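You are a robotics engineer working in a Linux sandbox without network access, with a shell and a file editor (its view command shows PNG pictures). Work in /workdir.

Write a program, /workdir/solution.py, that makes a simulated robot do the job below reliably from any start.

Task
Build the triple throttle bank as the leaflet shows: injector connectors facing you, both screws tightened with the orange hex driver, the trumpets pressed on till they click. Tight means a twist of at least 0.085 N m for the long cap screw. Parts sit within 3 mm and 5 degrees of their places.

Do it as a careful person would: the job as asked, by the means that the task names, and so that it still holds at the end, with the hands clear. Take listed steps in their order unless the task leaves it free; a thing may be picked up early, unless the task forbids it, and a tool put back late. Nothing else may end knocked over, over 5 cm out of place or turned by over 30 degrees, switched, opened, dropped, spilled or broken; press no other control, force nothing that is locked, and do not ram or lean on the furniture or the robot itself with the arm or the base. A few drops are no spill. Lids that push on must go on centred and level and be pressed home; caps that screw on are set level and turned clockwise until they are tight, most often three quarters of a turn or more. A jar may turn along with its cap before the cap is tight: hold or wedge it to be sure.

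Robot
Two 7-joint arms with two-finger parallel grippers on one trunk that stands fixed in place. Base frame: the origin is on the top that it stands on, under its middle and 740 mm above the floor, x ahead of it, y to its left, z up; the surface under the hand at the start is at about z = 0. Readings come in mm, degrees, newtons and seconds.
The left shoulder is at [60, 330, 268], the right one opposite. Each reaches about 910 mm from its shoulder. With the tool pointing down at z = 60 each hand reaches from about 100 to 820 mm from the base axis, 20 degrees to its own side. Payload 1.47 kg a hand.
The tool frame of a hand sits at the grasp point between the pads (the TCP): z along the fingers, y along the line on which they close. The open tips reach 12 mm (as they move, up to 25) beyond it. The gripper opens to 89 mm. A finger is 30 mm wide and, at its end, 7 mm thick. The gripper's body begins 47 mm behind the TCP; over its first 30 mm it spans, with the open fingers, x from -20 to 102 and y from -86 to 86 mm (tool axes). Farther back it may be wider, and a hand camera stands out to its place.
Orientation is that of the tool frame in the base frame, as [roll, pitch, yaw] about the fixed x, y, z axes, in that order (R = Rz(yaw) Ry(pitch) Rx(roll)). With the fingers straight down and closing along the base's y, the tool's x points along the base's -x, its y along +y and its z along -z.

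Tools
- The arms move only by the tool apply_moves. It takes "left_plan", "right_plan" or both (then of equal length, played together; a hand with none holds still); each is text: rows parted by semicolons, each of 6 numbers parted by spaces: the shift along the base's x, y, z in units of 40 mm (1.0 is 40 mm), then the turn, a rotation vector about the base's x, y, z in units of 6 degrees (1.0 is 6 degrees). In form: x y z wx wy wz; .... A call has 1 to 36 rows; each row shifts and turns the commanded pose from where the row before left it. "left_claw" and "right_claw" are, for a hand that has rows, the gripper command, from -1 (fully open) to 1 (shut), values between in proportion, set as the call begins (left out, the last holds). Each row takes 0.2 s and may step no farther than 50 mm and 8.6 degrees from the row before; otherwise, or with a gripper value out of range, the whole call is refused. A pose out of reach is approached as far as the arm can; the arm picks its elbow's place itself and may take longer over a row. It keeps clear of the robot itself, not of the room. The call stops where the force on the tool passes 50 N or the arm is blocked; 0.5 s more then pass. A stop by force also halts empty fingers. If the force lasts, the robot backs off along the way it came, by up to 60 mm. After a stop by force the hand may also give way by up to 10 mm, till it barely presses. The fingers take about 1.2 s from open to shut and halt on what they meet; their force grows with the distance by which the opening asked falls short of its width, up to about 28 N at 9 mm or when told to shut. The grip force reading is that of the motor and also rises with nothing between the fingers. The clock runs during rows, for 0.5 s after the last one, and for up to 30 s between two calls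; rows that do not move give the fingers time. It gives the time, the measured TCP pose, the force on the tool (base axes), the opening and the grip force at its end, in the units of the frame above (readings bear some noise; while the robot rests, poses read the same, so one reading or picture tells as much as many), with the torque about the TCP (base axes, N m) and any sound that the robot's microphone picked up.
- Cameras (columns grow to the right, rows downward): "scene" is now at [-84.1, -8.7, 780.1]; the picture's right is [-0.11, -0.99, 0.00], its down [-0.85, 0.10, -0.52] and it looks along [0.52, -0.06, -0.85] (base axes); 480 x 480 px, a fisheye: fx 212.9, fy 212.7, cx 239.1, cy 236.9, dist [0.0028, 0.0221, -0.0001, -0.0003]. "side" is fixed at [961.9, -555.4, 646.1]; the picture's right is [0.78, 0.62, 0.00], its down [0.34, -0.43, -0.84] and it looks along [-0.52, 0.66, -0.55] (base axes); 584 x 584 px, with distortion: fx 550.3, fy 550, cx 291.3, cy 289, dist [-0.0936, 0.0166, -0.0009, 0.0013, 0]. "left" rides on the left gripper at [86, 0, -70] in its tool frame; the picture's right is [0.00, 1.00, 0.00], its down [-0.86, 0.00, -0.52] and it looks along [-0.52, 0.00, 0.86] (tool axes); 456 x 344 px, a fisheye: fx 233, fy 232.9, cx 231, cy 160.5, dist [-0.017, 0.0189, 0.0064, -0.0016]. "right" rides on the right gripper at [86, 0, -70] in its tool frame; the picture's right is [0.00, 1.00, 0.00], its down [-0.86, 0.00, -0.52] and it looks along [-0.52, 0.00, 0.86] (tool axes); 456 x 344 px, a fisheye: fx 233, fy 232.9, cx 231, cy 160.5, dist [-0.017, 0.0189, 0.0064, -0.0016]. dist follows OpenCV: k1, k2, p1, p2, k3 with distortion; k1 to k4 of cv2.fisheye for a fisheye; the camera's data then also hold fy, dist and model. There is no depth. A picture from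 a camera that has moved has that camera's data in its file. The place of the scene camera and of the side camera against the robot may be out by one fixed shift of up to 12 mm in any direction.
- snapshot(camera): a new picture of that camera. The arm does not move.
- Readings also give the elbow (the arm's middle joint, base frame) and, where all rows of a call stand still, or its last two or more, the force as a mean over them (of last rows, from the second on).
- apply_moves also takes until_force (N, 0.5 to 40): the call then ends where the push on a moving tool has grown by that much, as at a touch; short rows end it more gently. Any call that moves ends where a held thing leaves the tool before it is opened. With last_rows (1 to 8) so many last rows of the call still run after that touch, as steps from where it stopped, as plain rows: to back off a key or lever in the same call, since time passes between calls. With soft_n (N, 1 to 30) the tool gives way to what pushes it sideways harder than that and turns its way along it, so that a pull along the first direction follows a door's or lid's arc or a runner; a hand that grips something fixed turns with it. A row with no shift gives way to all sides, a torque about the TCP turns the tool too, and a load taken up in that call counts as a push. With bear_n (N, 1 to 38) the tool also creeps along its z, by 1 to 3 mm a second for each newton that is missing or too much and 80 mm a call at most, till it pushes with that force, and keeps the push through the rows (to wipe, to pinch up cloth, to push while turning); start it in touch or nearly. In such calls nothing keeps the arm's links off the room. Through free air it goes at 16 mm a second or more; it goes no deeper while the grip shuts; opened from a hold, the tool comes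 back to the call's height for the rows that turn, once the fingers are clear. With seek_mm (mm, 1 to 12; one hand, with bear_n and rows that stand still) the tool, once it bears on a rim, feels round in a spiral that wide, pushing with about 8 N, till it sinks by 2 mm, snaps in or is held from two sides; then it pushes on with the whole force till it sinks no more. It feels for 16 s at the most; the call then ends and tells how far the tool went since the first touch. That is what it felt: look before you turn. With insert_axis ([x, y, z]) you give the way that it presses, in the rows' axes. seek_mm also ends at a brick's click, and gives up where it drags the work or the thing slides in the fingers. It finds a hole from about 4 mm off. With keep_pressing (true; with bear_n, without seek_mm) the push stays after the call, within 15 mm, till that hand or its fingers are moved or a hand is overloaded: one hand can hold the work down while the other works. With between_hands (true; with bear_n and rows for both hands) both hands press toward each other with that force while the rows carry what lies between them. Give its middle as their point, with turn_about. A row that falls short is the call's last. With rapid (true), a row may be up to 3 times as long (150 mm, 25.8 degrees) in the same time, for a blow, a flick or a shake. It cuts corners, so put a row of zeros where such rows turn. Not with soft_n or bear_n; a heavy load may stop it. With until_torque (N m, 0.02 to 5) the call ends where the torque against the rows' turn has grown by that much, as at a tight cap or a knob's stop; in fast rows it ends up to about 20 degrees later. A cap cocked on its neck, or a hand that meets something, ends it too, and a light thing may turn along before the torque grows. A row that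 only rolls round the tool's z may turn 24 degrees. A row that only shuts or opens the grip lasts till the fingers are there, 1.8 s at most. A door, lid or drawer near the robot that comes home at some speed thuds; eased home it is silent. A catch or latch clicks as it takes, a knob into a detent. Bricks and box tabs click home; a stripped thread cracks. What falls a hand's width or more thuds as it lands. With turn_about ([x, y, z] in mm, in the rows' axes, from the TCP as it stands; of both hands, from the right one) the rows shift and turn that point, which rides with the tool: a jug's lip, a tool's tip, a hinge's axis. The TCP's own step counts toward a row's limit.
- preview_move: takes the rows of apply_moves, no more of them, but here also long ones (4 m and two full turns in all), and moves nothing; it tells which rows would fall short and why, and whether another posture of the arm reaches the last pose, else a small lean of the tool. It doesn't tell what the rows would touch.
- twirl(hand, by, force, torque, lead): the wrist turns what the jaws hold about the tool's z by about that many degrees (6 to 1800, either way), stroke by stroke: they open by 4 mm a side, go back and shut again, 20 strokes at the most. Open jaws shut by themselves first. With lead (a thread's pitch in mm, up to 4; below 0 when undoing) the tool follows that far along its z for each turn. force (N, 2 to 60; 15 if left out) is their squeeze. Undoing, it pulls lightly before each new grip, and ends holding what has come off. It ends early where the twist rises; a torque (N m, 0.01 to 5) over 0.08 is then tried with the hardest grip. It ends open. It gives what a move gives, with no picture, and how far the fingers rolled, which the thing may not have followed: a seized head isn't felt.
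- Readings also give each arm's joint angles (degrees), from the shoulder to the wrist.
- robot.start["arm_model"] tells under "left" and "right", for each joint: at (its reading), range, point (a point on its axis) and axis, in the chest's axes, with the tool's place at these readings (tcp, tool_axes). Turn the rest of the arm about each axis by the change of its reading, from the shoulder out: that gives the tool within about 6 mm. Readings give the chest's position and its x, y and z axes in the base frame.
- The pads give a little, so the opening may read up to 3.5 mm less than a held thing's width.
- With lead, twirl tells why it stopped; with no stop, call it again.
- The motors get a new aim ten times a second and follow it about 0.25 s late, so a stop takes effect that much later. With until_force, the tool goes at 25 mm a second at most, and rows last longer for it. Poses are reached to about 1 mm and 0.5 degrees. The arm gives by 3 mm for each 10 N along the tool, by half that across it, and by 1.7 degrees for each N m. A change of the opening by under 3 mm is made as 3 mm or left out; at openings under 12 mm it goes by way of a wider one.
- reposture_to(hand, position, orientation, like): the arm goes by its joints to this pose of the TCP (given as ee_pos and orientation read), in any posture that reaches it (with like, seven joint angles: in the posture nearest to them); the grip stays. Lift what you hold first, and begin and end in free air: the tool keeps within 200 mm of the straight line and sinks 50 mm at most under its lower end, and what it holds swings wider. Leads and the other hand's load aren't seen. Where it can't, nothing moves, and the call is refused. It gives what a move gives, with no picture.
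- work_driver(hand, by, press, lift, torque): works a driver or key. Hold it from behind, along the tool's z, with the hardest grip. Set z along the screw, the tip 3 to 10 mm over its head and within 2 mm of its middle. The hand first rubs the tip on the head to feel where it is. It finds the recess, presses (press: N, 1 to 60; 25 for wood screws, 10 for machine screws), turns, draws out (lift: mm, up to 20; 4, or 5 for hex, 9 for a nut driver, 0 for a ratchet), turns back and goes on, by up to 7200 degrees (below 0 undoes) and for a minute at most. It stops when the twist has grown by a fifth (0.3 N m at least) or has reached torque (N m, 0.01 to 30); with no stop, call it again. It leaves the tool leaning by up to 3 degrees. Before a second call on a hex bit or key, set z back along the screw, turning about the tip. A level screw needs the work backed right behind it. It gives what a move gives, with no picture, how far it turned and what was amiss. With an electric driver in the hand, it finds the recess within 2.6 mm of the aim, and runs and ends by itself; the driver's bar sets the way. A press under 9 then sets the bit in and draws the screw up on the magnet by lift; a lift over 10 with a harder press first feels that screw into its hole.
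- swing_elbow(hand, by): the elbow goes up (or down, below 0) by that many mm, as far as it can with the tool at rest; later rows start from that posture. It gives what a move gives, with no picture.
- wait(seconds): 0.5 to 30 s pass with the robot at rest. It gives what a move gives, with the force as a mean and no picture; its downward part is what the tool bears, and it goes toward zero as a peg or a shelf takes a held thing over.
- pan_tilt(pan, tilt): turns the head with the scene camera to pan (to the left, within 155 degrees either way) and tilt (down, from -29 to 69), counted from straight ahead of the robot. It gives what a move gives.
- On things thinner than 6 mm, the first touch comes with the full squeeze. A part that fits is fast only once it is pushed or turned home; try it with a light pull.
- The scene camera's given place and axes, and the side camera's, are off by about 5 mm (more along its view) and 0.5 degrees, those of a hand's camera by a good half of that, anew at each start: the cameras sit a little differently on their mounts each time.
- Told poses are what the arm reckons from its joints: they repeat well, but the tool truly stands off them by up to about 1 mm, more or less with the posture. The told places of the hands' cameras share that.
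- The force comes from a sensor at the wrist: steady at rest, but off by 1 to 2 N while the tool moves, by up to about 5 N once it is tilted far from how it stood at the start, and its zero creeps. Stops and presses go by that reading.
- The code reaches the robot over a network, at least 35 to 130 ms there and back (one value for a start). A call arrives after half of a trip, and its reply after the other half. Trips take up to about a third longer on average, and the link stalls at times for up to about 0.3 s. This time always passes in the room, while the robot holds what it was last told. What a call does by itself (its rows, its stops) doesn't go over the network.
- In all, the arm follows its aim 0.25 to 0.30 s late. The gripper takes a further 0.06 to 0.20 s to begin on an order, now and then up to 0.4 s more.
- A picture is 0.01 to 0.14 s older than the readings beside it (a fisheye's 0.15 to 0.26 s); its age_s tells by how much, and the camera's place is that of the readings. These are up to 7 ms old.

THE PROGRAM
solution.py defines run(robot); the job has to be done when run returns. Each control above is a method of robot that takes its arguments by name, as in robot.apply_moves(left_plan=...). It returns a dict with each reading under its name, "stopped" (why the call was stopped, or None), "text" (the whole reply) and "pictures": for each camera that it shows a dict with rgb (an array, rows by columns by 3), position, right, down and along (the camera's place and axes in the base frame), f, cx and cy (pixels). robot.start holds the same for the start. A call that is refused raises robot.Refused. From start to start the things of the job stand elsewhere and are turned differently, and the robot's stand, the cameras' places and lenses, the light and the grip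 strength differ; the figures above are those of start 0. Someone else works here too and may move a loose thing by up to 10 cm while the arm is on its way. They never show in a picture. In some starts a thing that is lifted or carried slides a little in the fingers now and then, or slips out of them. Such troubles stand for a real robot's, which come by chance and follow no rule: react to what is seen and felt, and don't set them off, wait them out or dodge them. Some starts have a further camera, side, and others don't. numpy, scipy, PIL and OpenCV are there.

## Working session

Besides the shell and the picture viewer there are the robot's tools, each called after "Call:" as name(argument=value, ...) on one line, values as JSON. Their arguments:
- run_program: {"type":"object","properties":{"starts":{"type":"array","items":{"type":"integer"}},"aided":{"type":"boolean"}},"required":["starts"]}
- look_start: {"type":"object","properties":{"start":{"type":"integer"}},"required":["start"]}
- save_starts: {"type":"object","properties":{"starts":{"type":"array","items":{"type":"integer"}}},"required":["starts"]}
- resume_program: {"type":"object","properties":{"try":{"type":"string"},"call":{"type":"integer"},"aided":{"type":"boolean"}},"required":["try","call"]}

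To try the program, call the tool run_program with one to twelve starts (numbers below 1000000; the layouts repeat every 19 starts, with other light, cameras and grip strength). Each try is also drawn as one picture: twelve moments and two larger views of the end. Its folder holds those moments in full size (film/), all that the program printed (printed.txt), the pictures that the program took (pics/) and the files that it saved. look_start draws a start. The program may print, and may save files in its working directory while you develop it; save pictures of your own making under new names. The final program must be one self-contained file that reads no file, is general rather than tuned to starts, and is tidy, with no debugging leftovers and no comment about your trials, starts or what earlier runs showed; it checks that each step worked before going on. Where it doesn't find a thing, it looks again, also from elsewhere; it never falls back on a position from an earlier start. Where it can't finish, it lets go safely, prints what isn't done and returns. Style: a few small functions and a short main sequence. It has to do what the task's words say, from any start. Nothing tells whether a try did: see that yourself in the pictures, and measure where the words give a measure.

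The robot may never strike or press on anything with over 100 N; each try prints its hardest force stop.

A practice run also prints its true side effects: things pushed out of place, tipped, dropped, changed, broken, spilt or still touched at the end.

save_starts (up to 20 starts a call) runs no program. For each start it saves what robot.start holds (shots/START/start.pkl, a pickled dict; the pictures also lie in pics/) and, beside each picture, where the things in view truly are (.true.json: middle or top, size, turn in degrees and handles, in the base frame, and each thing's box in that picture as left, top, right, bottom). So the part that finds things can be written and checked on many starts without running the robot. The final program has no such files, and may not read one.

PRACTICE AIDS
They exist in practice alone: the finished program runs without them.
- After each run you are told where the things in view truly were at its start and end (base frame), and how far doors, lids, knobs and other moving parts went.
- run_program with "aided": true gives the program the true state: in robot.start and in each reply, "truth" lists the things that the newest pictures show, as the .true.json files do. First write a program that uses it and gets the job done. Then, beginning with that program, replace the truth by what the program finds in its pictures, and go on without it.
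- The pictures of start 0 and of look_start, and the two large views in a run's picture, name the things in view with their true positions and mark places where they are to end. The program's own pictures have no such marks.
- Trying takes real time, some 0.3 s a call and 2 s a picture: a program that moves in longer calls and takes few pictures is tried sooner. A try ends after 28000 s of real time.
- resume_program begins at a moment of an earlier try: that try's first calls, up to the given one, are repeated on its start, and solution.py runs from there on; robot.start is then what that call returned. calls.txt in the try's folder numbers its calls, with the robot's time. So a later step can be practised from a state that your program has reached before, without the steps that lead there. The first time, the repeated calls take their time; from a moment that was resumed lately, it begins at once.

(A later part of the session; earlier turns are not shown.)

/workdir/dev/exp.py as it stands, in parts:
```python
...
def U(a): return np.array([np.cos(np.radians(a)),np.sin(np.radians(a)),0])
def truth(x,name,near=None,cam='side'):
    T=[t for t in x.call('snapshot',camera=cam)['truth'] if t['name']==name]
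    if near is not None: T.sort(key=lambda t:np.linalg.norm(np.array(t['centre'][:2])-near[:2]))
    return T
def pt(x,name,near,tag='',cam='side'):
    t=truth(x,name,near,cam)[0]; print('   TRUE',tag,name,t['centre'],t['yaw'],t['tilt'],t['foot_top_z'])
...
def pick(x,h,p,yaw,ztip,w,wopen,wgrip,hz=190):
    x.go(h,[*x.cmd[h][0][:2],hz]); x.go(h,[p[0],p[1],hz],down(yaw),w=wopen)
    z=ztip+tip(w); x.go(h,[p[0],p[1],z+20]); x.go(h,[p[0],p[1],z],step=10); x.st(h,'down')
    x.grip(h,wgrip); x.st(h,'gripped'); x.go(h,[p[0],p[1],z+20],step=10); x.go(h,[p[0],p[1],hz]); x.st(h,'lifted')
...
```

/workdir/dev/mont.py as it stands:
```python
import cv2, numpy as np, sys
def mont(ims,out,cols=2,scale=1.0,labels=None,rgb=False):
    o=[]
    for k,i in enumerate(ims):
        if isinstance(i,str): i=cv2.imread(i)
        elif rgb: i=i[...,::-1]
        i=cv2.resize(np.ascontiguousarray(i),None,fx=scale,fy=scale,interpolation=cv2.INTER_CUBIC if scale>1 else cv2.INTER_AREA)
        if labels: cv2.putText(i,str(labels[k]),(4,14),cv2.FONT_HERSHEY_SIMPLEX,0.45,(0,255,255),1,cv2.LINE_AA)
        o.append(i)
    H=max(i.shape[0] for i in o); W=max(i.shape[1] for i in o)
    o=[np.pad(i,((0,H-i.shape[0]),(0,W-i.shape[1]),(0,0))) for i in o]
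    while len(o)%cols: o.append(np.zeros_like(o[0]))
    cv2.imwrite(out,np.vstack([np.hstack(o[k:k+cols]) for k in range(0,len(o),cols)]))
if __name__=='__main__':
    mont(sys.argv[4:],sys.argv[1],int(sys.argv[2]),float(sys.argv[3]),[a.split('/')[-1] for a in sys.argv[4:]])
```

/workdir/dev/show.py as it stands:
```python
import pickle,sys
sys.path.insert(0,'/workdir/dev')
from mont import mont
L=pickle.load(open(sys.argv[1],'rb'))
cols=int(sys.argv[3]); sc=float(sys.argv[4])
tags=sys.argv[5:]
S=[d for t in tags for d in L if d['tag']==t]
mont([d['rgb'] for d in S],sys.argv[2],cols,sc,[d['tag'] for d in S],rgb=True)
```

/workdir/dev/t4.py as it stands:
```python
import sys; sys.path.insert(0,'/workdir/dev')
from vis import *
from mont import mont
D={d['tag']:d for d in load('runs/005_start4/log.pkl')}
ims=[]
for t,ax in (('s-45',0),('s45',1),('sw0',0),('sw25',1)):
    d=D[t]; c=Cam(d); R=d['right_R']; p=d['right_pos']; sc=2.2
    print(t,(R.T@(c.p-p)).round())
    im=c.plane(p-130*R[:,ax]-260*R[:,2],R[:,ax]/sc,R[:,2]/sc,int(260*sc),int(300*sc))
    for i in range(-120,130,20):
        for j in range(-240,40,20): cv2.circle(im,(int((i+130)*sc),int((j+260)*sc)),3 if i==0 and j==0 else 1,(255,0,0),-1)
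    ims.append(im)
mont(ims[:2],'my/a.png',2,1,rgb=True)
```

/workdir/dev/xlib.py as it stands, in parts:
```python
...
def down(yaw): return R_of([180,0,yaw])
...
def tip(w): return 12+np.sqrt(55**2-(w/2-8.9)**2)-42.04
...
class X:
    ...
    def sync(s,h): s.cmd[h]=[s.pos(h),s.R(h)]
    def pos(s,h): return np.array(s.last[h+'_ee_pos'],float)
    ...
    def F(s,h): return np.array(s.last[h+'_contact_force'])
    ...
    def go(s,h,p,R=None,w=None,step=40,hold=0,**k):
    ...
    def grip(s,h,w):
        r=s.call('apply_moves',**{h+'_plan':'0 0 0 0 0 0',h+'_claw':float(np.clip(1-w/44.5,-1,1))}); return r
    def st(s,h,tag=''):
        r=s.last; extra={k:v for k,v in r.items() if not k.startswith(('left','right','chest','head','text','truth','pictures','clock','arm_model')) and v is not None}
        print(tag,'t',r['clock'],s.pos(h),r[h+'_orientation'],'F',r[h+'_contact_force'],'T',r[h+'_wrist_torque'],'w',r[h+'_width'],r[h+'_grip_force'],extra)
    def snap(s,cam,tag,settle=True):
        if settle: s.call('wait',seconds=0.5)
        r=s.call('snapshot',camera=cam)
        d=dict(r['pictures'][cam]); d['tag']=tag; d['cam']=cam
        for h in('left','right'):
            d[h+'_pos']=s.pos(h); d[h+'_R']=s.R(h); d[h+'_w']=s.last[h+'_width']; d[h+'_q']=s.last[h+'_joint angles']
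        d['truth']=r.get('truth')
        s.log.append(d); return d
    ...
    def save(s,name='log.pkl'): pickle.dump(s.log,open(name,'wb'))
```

View /workdir/my/a.png

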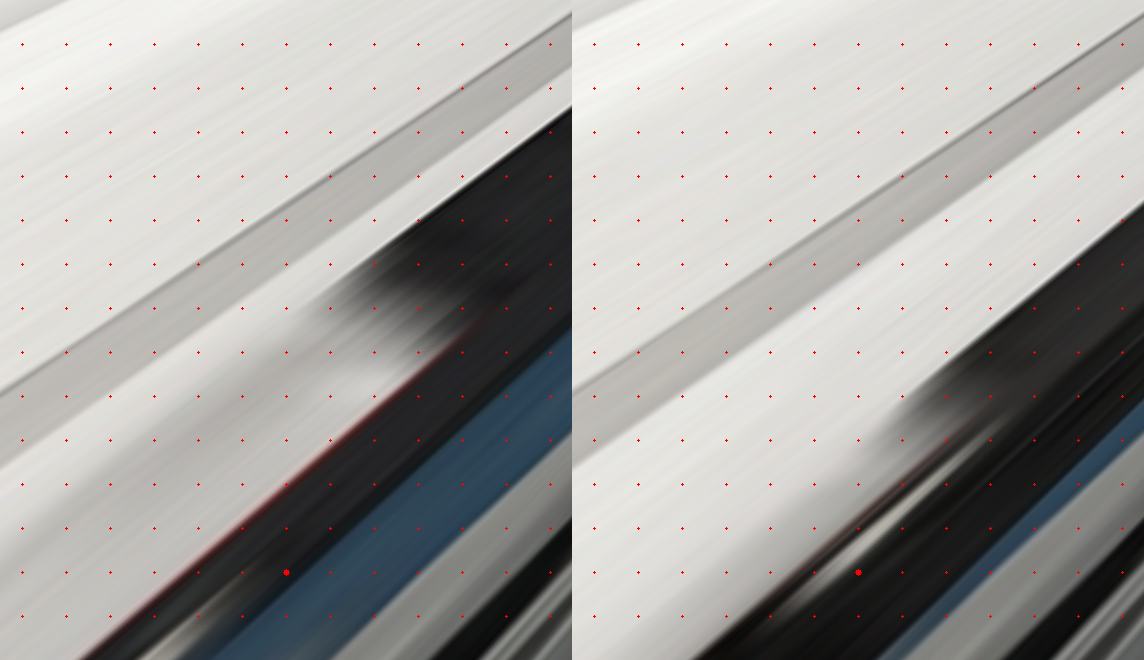

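```bash
cd /workdir; cat runs/007_start4/printed.txt | sed "s/'stops so far': '[^']*'//" | sed 's/\[-\?1[78][0-9.]*, -\?0\.[0-9], -\?0\.[0-9]\]//' | grep -v '^left\|^right\|^chest' | head -64 | cut -c1-420; sed -i "s/(('s-45',0),('s45',1),/(('s-45',1),('s45',0),/" dev/t4.py; python3 dev/t4.py >/dev/null
```

```text
bear 30 {} t 136.2 [450.6 -25.6  80.9]  F [-1.2, -1.0, 3.3] T [-0.02, 0.08, 0.01] w 12.0 0.1 {'stopped': 'stopped in row 5 (right hand): the force on the tool passed its limit at 50 N (the readings are from after the stop); the commanded pose is now the measured one', , 'stopped in row 5 (right hand)': 'the force on the tool passed its limit at 50 N (the readings are from after the stop); the commanded pose is now th
bear 30 {} t 137.4 [451.5 -25.2  80.6]  F [-0.2, 0.0, 2.4] T [0.07, -0.02, -0.01] w 0.0 0.3 {'stopped': 'stopped in row 3 (right hand): the force on the tool passed its limit at 50 N (the readings are from after the stop); the commanded pose is now the measured one', , 'stopped in row 3 (right hand)': 'the force on the tool passed its limit at 50 N (the readings are from after the stop); the commanded pose is now the
 t 138.7 [449.2 -26.1 189.1]  F [0.4, 0.1, 0.2] T [-0.02, 0.06, 0.0] w 12.0 0.1 {}
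   TRUE  seat seal [450.0, -25.0, 51.0] 2.0 0 [45.0, 57.0]
down t 144.2 [ 442.6 -216.9   54.7] [179.9, 0.1, 45.1] F [0.2, 0.3, 0.2] T [-0.03, 0.04, 0.01] w 36.0 0.1 {}
gripped t 145.7 [ 442.6 -216.8   54.8] [179.9, 0.1, 45.1] F [0.0, 0.0, 0.2] T [0.01, 0.03, 0.01] w 19.6 28.0 {}
lifted t 148.2 [ 441.9 -216.6  189.9] [179.9, 0.1, 45.1] F [0.4, 0.1, 0.1] T [0.0, 0.07, 0.02] w 19.6 28.3 {}
   TRUE hover rail injector [457.0, -105.0, 101.0] 90.0 1 [67.0, 135.0]
ins cmd 110.0 t 154.7 [ 450.  -105.7  110.2]  F [0.7, 0.1, -0.1] T [0.0, 0.11, 0.01] w 19.6 27.9 {}
ins cmd 107.0 t 156.1 [ 450.6 -105.7  106.9]  F [1.2, -0.3, -0.6] T [-0.02, 0.04, 0.01] w 19.6 27.7 {}
ins cmd 104.0 t 157.4 [ 450.2 -105.8  103.4]  F [0.7, 0.0, -0.2] T [0.0, 0.08, 0.0] w 19.6 28.0 {}
ins cmd 101.0 t 158.7 [ 450.3 -105.5  101. ]  F [0.5, 0.1, -0.3] T [0.01, 0.07, 0.01] w 19.6 28.3 {}
ins cmd 98.0 t 159.9 [ 450.3 -105.8   97.8]  F [0.6, 0.1, -0.2] T [0.01, 0.08, 0.01] w 19.6 28.3 {}
ins cmd 95.0 t 161.2 [ 450.5 -105.7   94.4]  F [0.3, 0.0, -0.3] T [0.02, 0.05, 0.0] w 19.6 28.3 {}
ins cmd 92.0 t 162.5 [ 450.4 -105.7   92.1]  F [0.6, 0.0, -0.1] T [0.01, 0.1, 0.0] w 19.6 27.7 {}
ins cmd 89.0 t 163.8 [ 450.7 -105.7   89.7]  F [-0.4, -0.6, 2.3] T [-0.02, 0.08, 0.0] w 19.6 27.5 {}
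ins cmd 86.0 t 165.1 [ 450.7 -105.6   89.6]  F [-1.4, -2.0, 8.6] T [-0.17, 0.14, -0.01] w 19.6 28.5 {}
ins cmd 83.0 t 166.3 [ 450.8 -105.4   89.5]  F [-4.2, -3.7, 14.8] T [-0.21, 0.17, -0.05] w 19.6 27.5 {}
ins cmd 80.0 t 167.6 [ 450.8 -105.3   89.5]  F [-7.0, -5.2, 19.9] T [-0.26, 0.16, 0.0] w 19.6 27.7 {}
ins cmd 77.0 t 168.9 [ 450.8 -105.3   89.4]  F [-9.5, -5.5, 25.4] T [-0.23, 0.19, -0.01] w 19.6 27.9 {}
   TRUE in rail injector [458.0, -105.0, 69.0] 90.0 0 [35.0, 103.0]
unload t 169.9 [ 450.9 -105.4   89.4]  F [0.6, 0.0, 0.9] T [-0.02, 0.05, 0.01] w 19.6 28.0 {}
   TRUE released rail injector [457.0, -105.0, 69.0] 91.0 0 [35.0, 103.0]
down t 179.2 [ 327.7 -162.9   54.5] [-179.9, -0.2, -43.2] F [0.4, -0.1, 0.3] T [0.04, 0.06, 0.01] w 36.0 0.0 {}
gripped t 180.7 [ 327.6 -163.    54.5] [-179.9, -0.2, -43.2] F [0.2, -0.2, 0.4] T [0.03, 0.05, 0.01] w 19.6 27.2 {}
lifted t 183.2 [ 327.7 -162.7  189.8] [-179.9, -0.2, -43.2] F [0.5, -0.1, -0.3] T [0.03, 0.07, -0.01] w 19.6 27.0 {}
   TRUE hover rail injector [457.0, -25.0, 101.0] 90.0 0 [67.0, 135.0]
bear 10 {} t 190.7 [450.4 -25.   89.3]  F [-4.6, -4.5, 12.7] T [-0.08, 0.19, 0.04] w 19.6 27.7 {}
bear 10 {} t 192.9 [450.5 -25.   89.3]  F [-2.9, -3.3, 8.7] T [-0.06, 0.17, 0.02] w 19.6 27.9 {}
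bear 20 {} t 195.2 [450.6 -25.   89.3]  F [-7.4, -6.8, 19.2] T [-0.18, 0.26, 0.02] w 19.6 27.5 {}
bear 35 {} t 197.5 [453.1 -25.3  81.9]  F [-8.1, -9.9, 31.6] T [-0.3, 0.39, 0.0] w 19.6 28.3 {}
   TRUE in rail injector [457.0, -25.0, 69.0] 90.0 0 [35.0, 103.0]
unload t 198.5 [453.1 -25.3  81.9]  F [-8.1, -9.9, 31.8] T [-0.29, 0.37, 0.01] w 19.6 28.2 {}
   TRUE released rail injector [457.0, -24.0, 69.0] 90.0 0 [35.0, 103.0]
down t 210.2 [ 466.7 -456.5   37.3] [179.6, 0.1, -19.5] F [0.4, 0.2, 0.3] T [-0.01, 0.07, 0.0] w 36.0 0.0 {}
gripped t 212.4 [ 466.6 -457.6   37.8] [179.6, 0.1, -19.6] F [0.6, 0.0, 0.2] T [0.03, 0.09, -0.01] w 19.2 28.1 {}
lifted t 215.0 [ 466.6 -457.3  172.6] [179.6, 0.2, -19.6] F [0.6, -0.1, -0.5] T [0.03, 0.09, 0.0] w 19.2 27.7 {}
   TRUE hover rail injector [457.0, 55.0, 101.0] 90.0 0 [67.0, 135.0]
bear 25 {'seek_mm': 3} t 226.1 [447.1  54.4  81.7]  F [0.9, 0.0, 2.2] T [0.06, 0.07, -0.01] w 19.2 28.2 {'stopped': 'stopped in row 8 (right hand): it sank and bears again, or is held from two sides; the commanded pose is now the measured one', 'the right tool went since the first touch': [-0.9, -1.1, -10.3], , 'stopped in row 8 (right hand)': 'it sank and bears again, or is held from two sides; the commanded pose is
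 -10.3]
head pan, tilt: [-12.3, 51.4]
stops so far: 2, the hardest at 50 N
stopped in row 8 (right hand): it sank and bears again, or is held from two sides; the commanded pose is now the measured one
bear 35 {'soft_n': 3} t 228.4 [446.8  54.4  81.4] [179.9, -1.2, 0.7] F [-4.1, -3.9, 34.6] T [-0.12, 0.12, -0.02] w 19.2 27.8 {}
   TRUE in rail injector [457.0, 55.0, 78.0] 91.0 1 [44.0, 112.0]
unload t 229.4 [446.8  54.4  81.4] [179.9, -1.2, 0.7] F [-4.3, -4.0, 34.4] T [-0.11, 0.08, -0.01] w 19.2 27.9 {}
   TRUE released rail injector [457.0, 55.0, 69.0] 92.0 0 [35.0, 103.0]
down t 239.0 [536.6 -37.4  24.4]  F [-7.7, -1.8, 16.3] T [-0.21, 0.0, -0.05] w 30.8 2.0 {}
gripped t 240.9 [538.5 -35.9  25.1]  F [-3.3, 1.6, 13.7] T [0.07, -0.08, 0.06] w 14.8 27.6 {}
lifted t 243.4 [536.1 -40.4 166.9] [179.3, 1.2, 0.2] F [0.3, -0.1, -0.3] T [0.03, 0.06, -0.01] w 14.8 28.0 {}
   TRUE hover rail spacer [473.0, -73.0, 82.0] -156.0 1 [66.0, 97.0]
ins cmd 103.9 t 249.3 [471.4 -71.7  91. ]  F [-4.7, -3.4, 17.4] T [0.12, -0.01, 0.01] w 14.8 27.7 {}
ins cmd 101.9 t 250.6 [471.4 -71.7  91. ]  F [-6.8, -4.8, 21.6] T [0.12, 0.02, 0.01] w 14.8 27.8 {}
ins cmd 99.9 t 251.8 [471.4 -71.6  91. ]  F [-9.1, -6.2, 25.6] T [0.1, 0.03, 0.01] w 14.8 28.1 {}
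ins cmd 97.9 t 253.2 [471.4 -71.6  91. ]  F [-10.9, -7.2, 29.5] T [0.05, 0.08, 0.02] w 14.8 28.4 {}
ins cmd 95.9 t 254.4 [471.5 -71.6  91. ]  F [-13.1, -8.5, 33.7] T [0.02, 0.09, 0.03] w 14.8 27.5 {}
ins cmd 93.9 t 255.8 [471.5 -71.6  91. ]  F [-14.9, -9.9, 37.9] T [0.01, 0.14, 0.03] w 14.8 27.8 {}
unload t 256.7 [471.4 -71.8  90.9]  F [-8.0, -0.9, 37.3] T [0.07, 0.17, -0.04] w 14.8 27.5 {}
   TRUE released rail spacer [532.0, -82.0, 7.0] -92.0 90 [-3.0, 17.0]
down t 267.3 [ 521.3 -323.9   24.6]  F [-9.4, 0.6, 20.4] T [0.08, -0.04, 0.01] w 30.8 2.8 {}
gripped t 268.5 [ 522.  -317.8   25.1] [179.8, 0.5, 1.0] F [0.3, -0.3, 0.6] T [0.03, 0.01, -0.01] w 14.4 28.0 {'stopped': 'stopped in row 1 (right hand): the held thing left the tool; the commanded pose is now the measured one', , 'stopped in row 1 (right hand)': 'the held thing left the tool; the commanded pose is now the measured one'}
lifted t 271.0 [ 521.5 -318.2  176. ]  F [0.2, -0.2, -0.5] T [0.05, 0.05, 0.0] w 14.4 27.9 {}
   TRUE hover rail spacer [474.0, 14.0, 91.0] -35.0 0 [76.0, 106.0]
bear 8 {} t 279.1 [471.1  14.5  91. ]  F [-0.8, -1.2, 6.5] T [-0.03, 0.03, 0.0] w 14.4 27.9 {}
```

View /workdir/my/a.png

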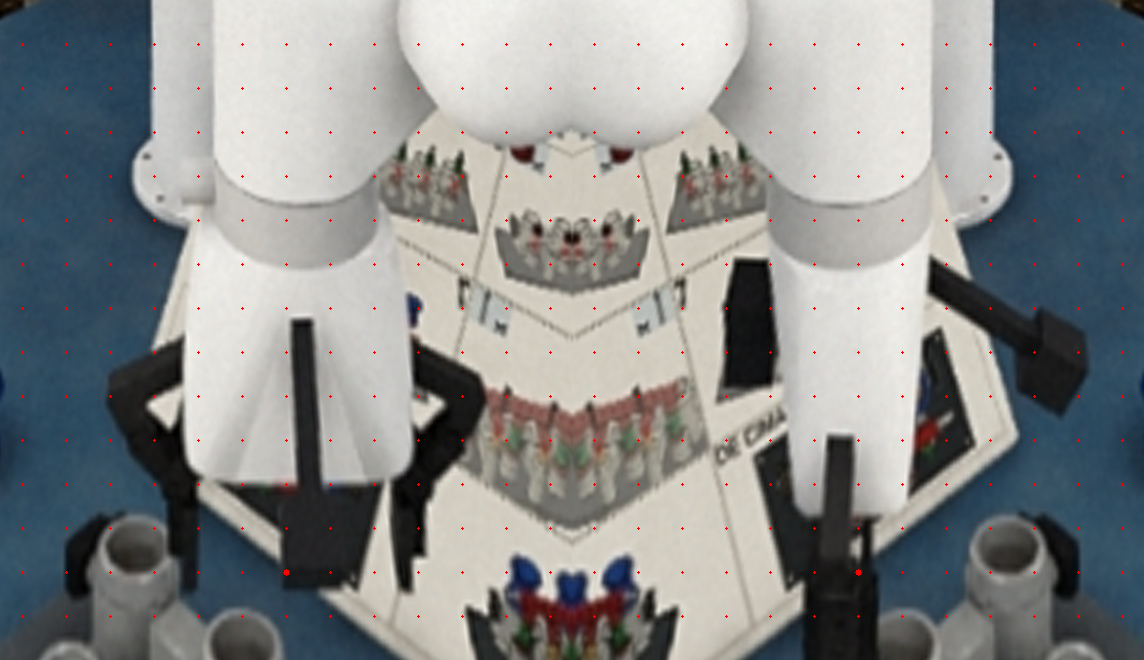

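```bash
cd /workdir
cat >> dev/exp.py <<'E'
def push(x,h,F,tag='push',maxd=40,step=3,lat=True):
    z0=x.cmd[h][0][2]
    for i in range(30):
        f=x.F(h)
        if f[2]>F-1.5 or z0-x.pos(h)[2]>maxd: break
        d=np.array([0.12*f[0]*lat,0.12*f[1]*lat,-min(step,(F-f[2])*0.45+0.3)])
        d[:2][abs(f[:2])<1.5]=0
        x.go(h,x.cmd[h][0]+d,hold=1); x.st(h,f'{tag} cmd {x.cmd[h][0]}')
def unload(x,h):
    x.go(h,x.pos(h)); x.st(h,'unload')
E
python3 - <<'E'
import re
s=open('/workdir/dev/xlib.py').read()
s=s.replace("'clock','arm_model'))","'clock','arm_model','stops so far','stopped in'))").replace("r[h+'_orientation'],'F'","np.array(r[h+'_orientation'])[1:],'F'")
open('/workdir/dev/xlib.py','w').write(s)
E
cat > solution.py <<'E'
import sys; sys.path.insert(0,'/workdir/dev')
from exp import *
def run(robot):
    x=X(robot); h='right'; y0=-25
    B=np.array([449.9,-25.5,0]); off=B-[450,y0,0]
    x.go(h,[450,55,190]); x.sync(h)
    T=truth(x,'rail injector')
    st=x.st; x.st=lambda *a:0
    x.grip(h,0); x.go(h,B+[0,0,60+tip(0)]); push(x,h,25); x.go(h,B+[0,0,190]); pt(x,'seat seal',B)
    for k,t in enumerate(T):
        yaw=t['yaw']-90; p=np.array(t['centre'])+off-7*U(yaw); S=B+[0,(k-1)*80,0]
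        pick(x,h,p,yaw,30,19.5,36,0)
        x.go(h,S+[0,0,190],down(0)); z=35+30+tip(19.5)
        x.go(h,S+[0,0,z+30]); x.go(h,S+[0,0,z+2],step=4); push(x,h,6); unload(x,h)
        x.grip(h,30); x.go(h,S+[0,0,z+50]); pt(x,'rail injector',S,'released')
    for k,t in enumerate(truth(x,'rail spacer')):
        p=np.array(t['centre'])+off; S=B+[25,(k-.5)*80,0]
        pick(x,h,p,0,14,14,30,0)
        x.go(h,S+[0,0,190],down(0)); z=60+14+tip(14)
        x.go(h,S+[0,0,z+14]); x.snap(h,f'sp{k}'); x.go(h,S+[0,0,z+2],step=3); push(x,h,6); st(h,'sp'); unload(x,h)
        x.grip(h,22); x.go(h,S+[0,0,z+50]); x.snap(h,f'sp{k}b'); pt(x,'rail spacer',S,'released')
    x.st=st
    t=truth(x,'fuel rail')[0]; yaw=t['yaw']; p=np.array(t['centre'])+off-11.5*U(yaw)-11*U(yaw-90)
    pick(x,h,p,yaw,15,16,36,0,hz=200); x.snap(h,'rail0')
    x.go(h,B+[0,0,200],down(90)); z=90+15+tip(16)
    x.go(h,B+[0,0,z+20]); x.snap(h,'rail1'); pt(x,'fuel rail',B,'hover')
    x.go(h,B+[0,0,z+14]); push(x,h,35,step=2); pt(x,'fuel rail',B,'in'); unload(x,h)
    x.grip(h,28); x.go(h,B+[0,0,200]); x.snap(h,'rail2'); pt(x,'fuel rail',B,'released')
    x.go(h,B+[0,0,200],down(0)); x.snap(h,'rail3')
    x.save()
E
```

```text
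(no output)
```

Call:
resume_program(try="006_start4", call=108, aided=true)

```text
start 4: the program ran to its end; ended at 309 s after 149 calls; force stops 0; side effects: none; picture: runs/008_start4/film.png
truly, at the start (base frame, mm): seat seal middle [599.0, -99.0, 6.0], turned 42.0 degrees; rail injector middle [447.0, -211.0, 34.0], turned 135.0 degrees; seat seal middle [575.0, -480.0, 6.0], turned 2.0 degrees; rail injector middle [333.0, -167.0, 34.0], turned 47.0 degrees; seat seal middle [566.0, -172.0, 6.0], turned -50.0 degrees; rail injector middle [476.0, -459.0, 34.0], turned 70.0 degrees; rail spacer middle [542.0, -32.0, 15.0], turned -157.0 degrees; rail spacer middle [526.0, -317.0, 15.0], turned -35.0 degrees; fuel rail middle [574.0, 114.0, 16.0], turned 88.0 degrees; long cap screw middle [490.0, 203.0, 30.0], turned 90.0 degrees; long cap screw middle [490.0, 247.0, 30.0], turned 90.0 degrees; intake trumpet middle [372.0, 252.0, 23.0], turned -99.0 degrees; intake trumpet middle [563.0, 434.0, 23.0], turned -134.0 degrees; intake trumpet middle [424.0, 331.0, 23.0], turned -167.0 degrees; triple bank leaflet middle [185.0, -23.0, 133.0], turned 88.0 degrees; large hex driver middle [570.0, 325.0, 80.0], turned 90.0 degrees
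truly, at the end (base frame, mm): seat seal middle [450.0, -105.0, 52.0], turned 42.0 degrees; rail injector middle [537.0, -70.0, 9.0], turned -16.0 degrees; seat seal middle [457.0, -22.0, 60.0], turned -120.0 degrees; rail injector middle [478.0, -20.0, 46.0], turned 107.0 degrees; seat seal middle [442.0, 58.0, 61.0], turned -20.0 degrees; rail injector middle [449.0, 23.0, 62.0], turned -165.0 degrees; rail spacer middle [441.0, -83.0, 19.0], turned 113.0 degrees; rail spacer middle [478.0, -39.0, 27.0], turned 62.0 degrees; fuel rail middle [489.0, -9.0, 82.0], turned 90.0 degrees; long cap screw middle [490.0, 203.0, 30.0], turned 90.0 degrees; long cap screw middle [490.0, 247.0, 30.0], turned 90.0 degrees; intake trumpet middle [372.0, 252.0, 23.0], turned -99.0 degrees; intake trumpet middle [563.0, 434.0, 23.0], turned -134.0 degrees; intake trumpet middle [424.0, 331.0, 23.0], turned -167.0 degrees; large hex driver middle [570.0, 325.0, 80.0], turned 90.0 degrees; triple bank leaflet middle [185.0, -23.0, 133.0], turned 88.0 degrees
.  89.8] F [13.8, 0.9, 18.3] T [0.04, -0.74, 0.03] w 17.9 27.8 {}
push cmd [459.67 -25.68 115.95] t 280.7 [474.4 -19.8 136.2] [-1.3 89.7] F [14.5, 1.2, 18.6] T [0.16, -0.69, 0.01] w 17.9 27.9 {}
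push cmd [461.41 -25.68 113.95] t 281.7 [476.4 -19.7 134.3] [-1.3 89.8] F [15.0, 2.8, 17.6] T [0.14, -0.75, 0.0] w 17.9 28.4 {}
push cmd [463.21 -25.34 111.95] t 282.8 [478.6 -19.8 132.3] [-1.5 89.7] F [15.6, 2.5, 18.2] T [0.25, -0.74, 0.0] w 17.9 28.3 {}
push cmd [465.08 -25.04 109.95] t 283.9 [480.9 -19.4 130. ] [-1.5 89.7] F [16.4, 2.4, 17.8] T [0.26, -0.74, 0.0] w 17.9 27.8 {}
push cmd [467.05 -24.76 107.95] t 285.0 [483.6 -19.5 126.5] [-1.2 89.7] F [18.8, 3.2, 14.5] T [0.09, -0.77, 0.03] w 17.9 28.3 {}
push cmd [469.3  -24.37 105.95] t 286.1 [485.7 -19.7 123.4] [-1.1 89.7] F [18.3, 2.7, 12.9] T [0.12, -0.88, 0.03] w 17.9 28.0 {}
push cmd [471.5  -24.05 103.95] t 287.1 [472.6 -21.7 106.1] [ 0.1 90.1] F [0.3, 0.2, 1.1] T [-0.01, -0.05, 0.01] w 17.9 27.8 {}
push cmd [471.5  -24.05 101.95] t 288.2 [472.7 -21.6 106. ] [ 0.2 90.1] F [-0.4, -0.4, 4.1] T [-0.1, 0.08, -0.03] w 17.9 27.9 {}
push cmd [471.5  -24.05  99.95] t 289.3 [473.7 -21.1 105.6] [ 0.4 90.1] F [-1.2, -0.7, 7.0] T [-0.21, 0.1, -0.06] w 17.9 28.3 {}
push cmd [471.5  -24.05  97.95] t 290.4 [473.8 -21.  105.6] [ 0.4 90. ] F [-1.5, -0.4, 10.1] T [-0.32, 0.15, -0.09] w 17.9 27.9 {}
push cmd [471.32 -24.05  95.95] t 291.5 [473.9 -20.5 104.8] [ 0.5 90. ] F [-1.9, -0.5, 12.0] T [-0.37, 0.19, -0.04] w 17.9 27.5 {}
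push cmd [471.09 -24.05  93.95] t 292.5 [474.1 -20.4 104.8] [ 0.4 90. ] F [-3.6, -2.4, 15.6] T [-0.33, 0.26, -0.05] w 17.9 27.8 {}
push cmd [470.66 -24.34  91.95] t 293.6 [474.1 -20.5 104.8] [ 0.3 90. ] F [-3.5, -2.0, 18.5] T [-0.41, 0.23, -0.07] w 17.9 28.1 {}
push cmd [470.24 -24.58  89.95] t 294.7 [474.1 -20.5 104.8] [ 0.2 90. ] F [-4.6, -3.6, 22.0] T [-0.51, 0.3, -0.15] w 17.9 28.2 {}
push cmd [469.69 -25.01  87.95] t 295.9 [474.  -20.5 104.8] [ 0.1 90. ] F [-3.7, -2.5, 24.4] T [-0.57, 0.28, -0.14] w 17.9 28.1 {}
push cmd [469.24 -25.31  85.95] t 296.9 [474.1 -20.5 104.8] [ 0.1 90. ] F [-5.2, -3.9, 28.2] T [-0.6, 0.35, -0.16] w 17.9 27.6 {}
push cmd [468.62 -25.78  83.95] t 298.0 [474.1 -20.5 104.8] [ 0. 90.] F [-5.4, -3.4, 31.0] T [-0.61, 0.47, -0.19] w 17.9 27.7 {}
   TRUE in fuel rail [486.0, -11.0, 82.0] 90.0 0 [66.0, 98.0]
unload t 299.8 [475.2 -18.1 106.3] [ 0.1 90.1] F [-0.3, -0.2, -2.2] T [0.03, -0.06, 0.0] w 17.9 28.0 {}
   TRUE released fuel rail [489.0, -9.0, 82.0] 90.0 0 [66.0, 98.0]
```

```bash
cd /workdir; cat runs/008_start4/printed.txt | head -24 | cut -c1-200; tail -1 runs/008_start4/calls.txt; python3 dev/show.py runs/008_start4/log.pkl my/a.png 2 2 sp1 rail1 rail2 rail3
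```

```text
   TRUE  seat seal [450.0, -25.0, 51.0] 2.0 0 [45.0, 57.0]
   TRUE released rail injector [472.0, -101.0, 79.0] 98.0 35 [41.0, 116.0]
   TRUE released rail injector [464.0, -24.0, 82.0] 90.0 12 [45.0, 119.0]
   TRUE released rail injector [460.0, 53.0, 89.0] 91.0 9 [53.0, 125.0]
sp t 219.5 [475.8 -64.3 105.3] [0.  0.2] F [-1.5, -3.0, 5.4] T [-0.03, 0.12, 0.01] w 14.8 27.9 {}
   TRUE released rail spacer [441.0, -83.0, 19.0] 113.0 90 [10.0, 29.0]
sp t 242.5 [476.4  15.  105. ] [-0.1  0.2] F [-0.8, -2.6, 4.8] T [-0.03, 0.1, 0.01] w 14.4 28.1 {}
   TRUE released rail spacer [478.0, -39.0, 27.0] 62.0 180 [12.0, 42.0]
down t 254.9 [563.6 104.9  41.2] [ 0. 88.] F [0.5, -0.2, -0.1] T [0.03, 0.09, 0.0] w 35.6 0.1 {}
gripped t 256.6 [563.5 104.8  41.1] [ 0. 88.] F [0.1, -0.3, -0.1] T [0.14, 0.07, 0.02] w 17.9 28.0 {}
lifted t 259.3 [563.3 105.1 201.8] [-0.1 88. ] F [-0.3, 0.3, -0.8] T [-0.01, -0.03, 0.0] w 17.9 27.7 {}
   TRUE hover fuel rail [466.0, -12.0, 133.0] 90.0 5 [108.0, 159.0]
push cmd [449.9  -25.68 141.95] t 266.6 [455.9 -20.7 156.2] [-0.4 90.1] F [1.2, -0.5, 17.3] T [-0.11, -0.18, 0.0] w 17.9 27.5 {}
push cmd [449.9  -25.68 139.95] t 267.7 [456.7 -20.5 156. ] [-0.4 90.1] F [1.5, -0.6, 19.4] T [-0.11, -0.26, 0.0] w 17.9 27.3 {}
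push cmd [450.08 -25.68 137.95] t 268.8 [457.8 -20.2 155.8] [-0.5 90.1] F [2.1, -0.6, 20.3] T [-0.07, -0.29, 0.01] w 17.9 27.4 {}
push cmd [450.33 -25.68 135.95] t 269.9 [458.9 -19.7 155.1] [-0.6 90. ] F [2.8, -0.4, 22.5] T [-0.11, -0.38, 0.01] w 17.9 28.2 {}
push cmd [450.67 -25.68 133.95] t 270.9 [459.8 -19.3 154.6] [-0.7 90. ] F [3.7, -0.4, 23.5] T [-0.14, -0.4, 0.01] w 17.9 27.8 {}
push cmd [451.11 -25.68 131.95] t 272.0 [461.4 -19.3 153.7] [-0.8 90. ] F [4.8, -0.2, 25.2] T [-0.06, -0.48, 0.02] w 18.5 28.5 {}
push cmd [451.69 -25.68 129.95] t 273.1 [462.8 -19.  153. ] [-0.8 89.9] F [5.4, 0.1, 26.3] T [-0.13, -0.54, 0.0] w 18.5 28.0 {}
push cmd [452.34 -25.68 127.95] t 274.2 [463.9 -18.5 151.9] [-0.9 89.9] F [6.5, 0.2, 26.7] T [-0.16, -0.58, 0.01] w 18.5 28.5 {}
push cmd [453.12 -25.68 125.95] t 275.3 [466.4 -18.2 150.6] [-1.1 89.9] F [8.0, 0.5, 27.2] T [-0.07, -0.64, 0.04] w 18.5 27.9 {}
push cmd [454.08 -25.68 123.95] t 276.4 [467.4 -18.4 148.7] [-1.1 90. ] F [8.9, 1.1, 27.2] T [-0.03, -0.7, 0.05] w 18.9 27.7 {}
push cmd [455.14 -25.68 121.95] t 277.4 [469.3 -19.1 146.6] [-1.1 89.9] F [10.6, -0.8, 26.4] T [-0.18, -0.82, 0.01] w 19.2 27.4 {}
push cmd [456.42 -25.68 119.95] t 278.5 [470.2 -20.7 139.7] [-1.  89.8] F [13.3, 1.1, 18.2] T [0.0, -0.69, 0.03] w 17.9 27.8 {}
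257 309.1 s snapshot
```

View /workdir/my/a.png

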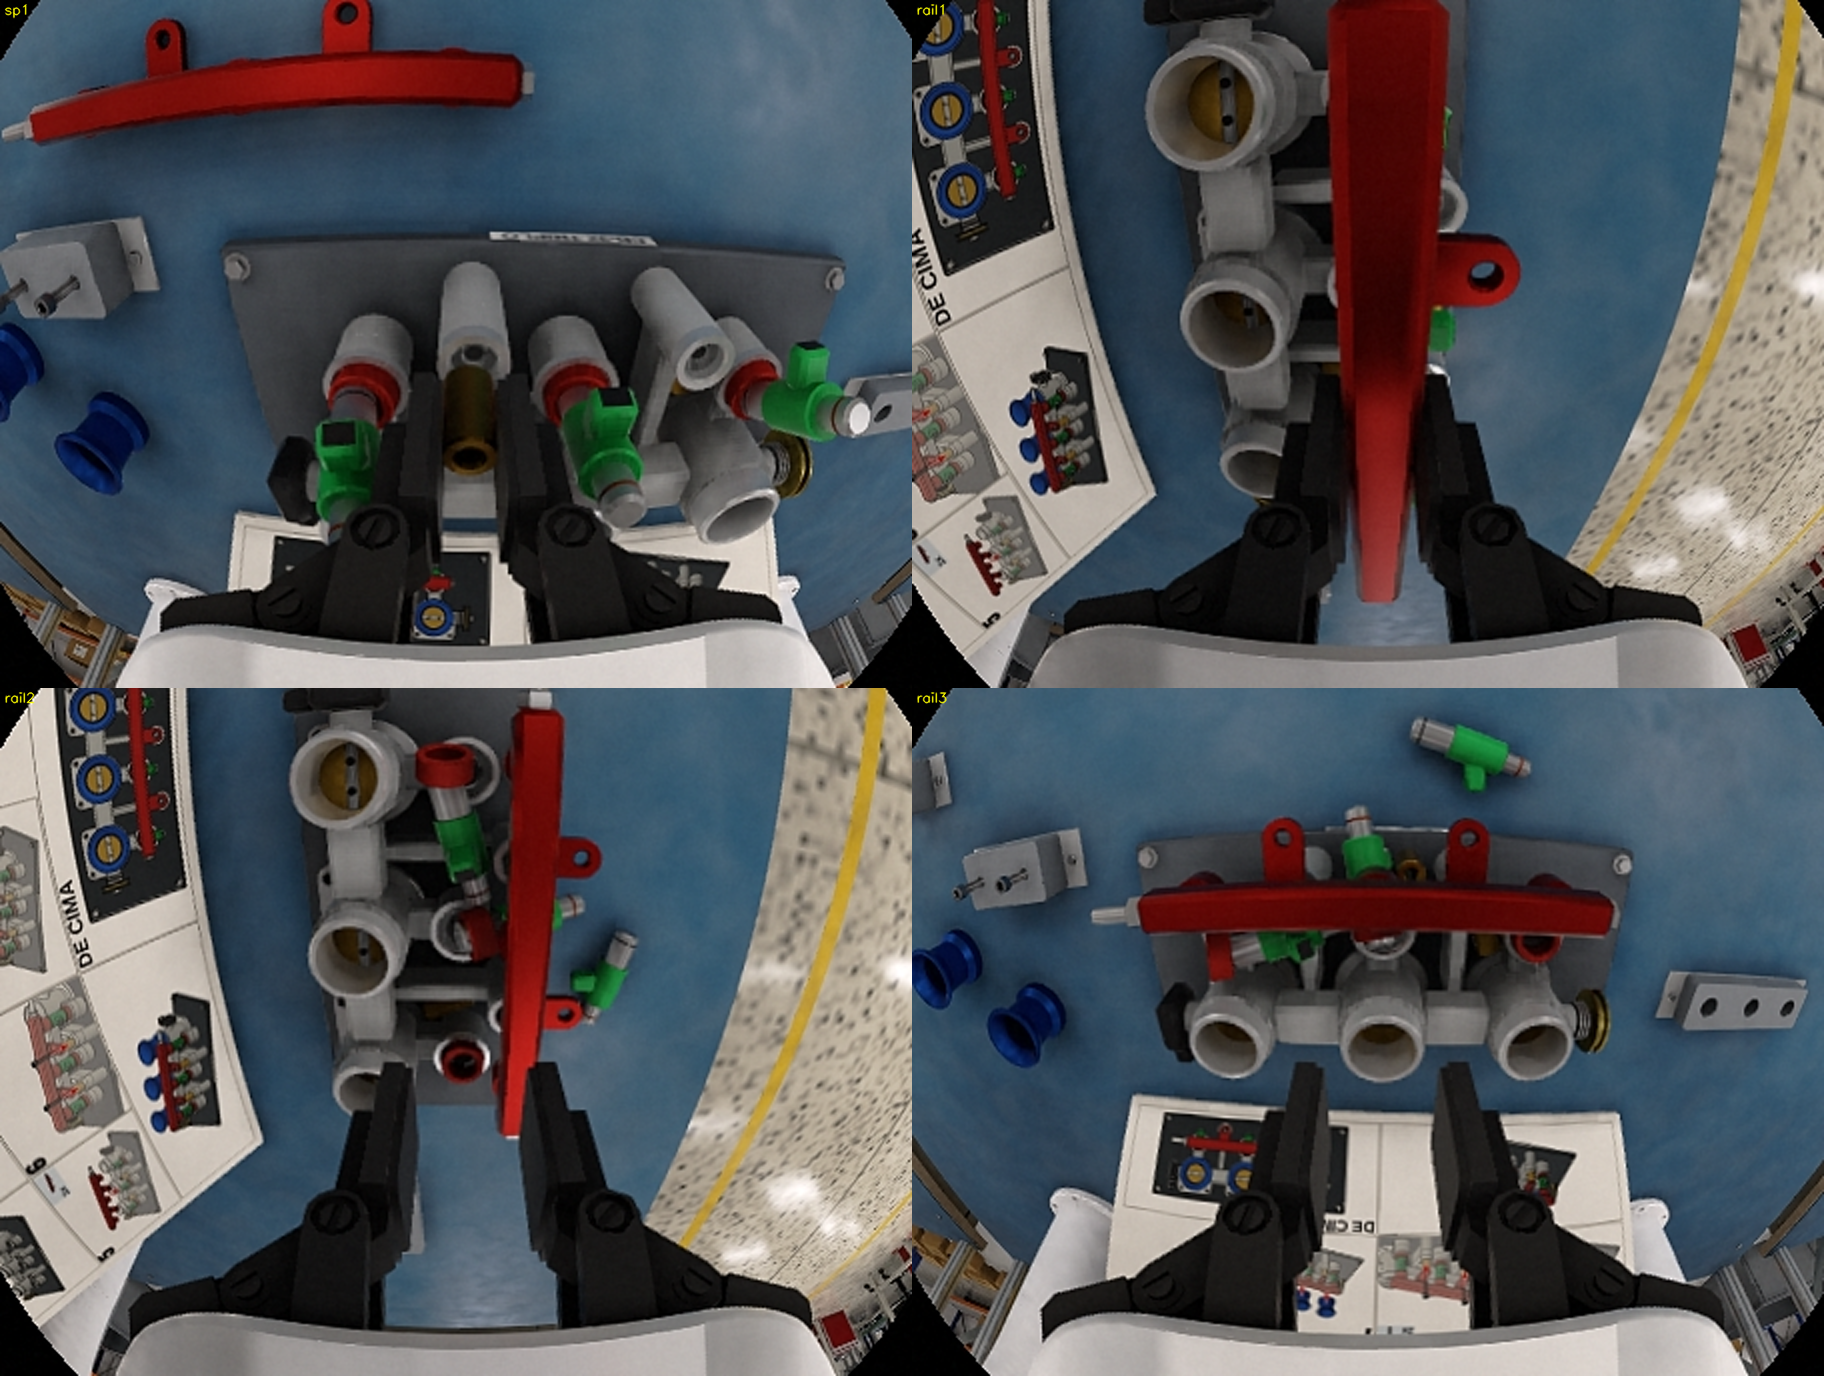

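```bash
cd /workdir
cat > solution.py <<'E'
import sys; sys.path.insert(0,'/workdir/dev')
from exp import *
def run(robot):
    x=X(robot)
    x.go('left',[380,450,320],down(0))
    for p in ([380,-420],[560,-420],[560,-100],[400,-100]):
        x.go('right',[*p,300],down(0)); x.snap('right',f'r{p[0]}_{p[1]}',False)
    x.go('right',[380,-450,320],down(0))
    for p in ([380,420],[560,420],[560,100],[400,100]):
        x.go('left',[*p,300],down(0)); x.snap('left',f'l{p[0]}_{p[1]}',False)
    x.save()
E
```

```text
(no output)
```

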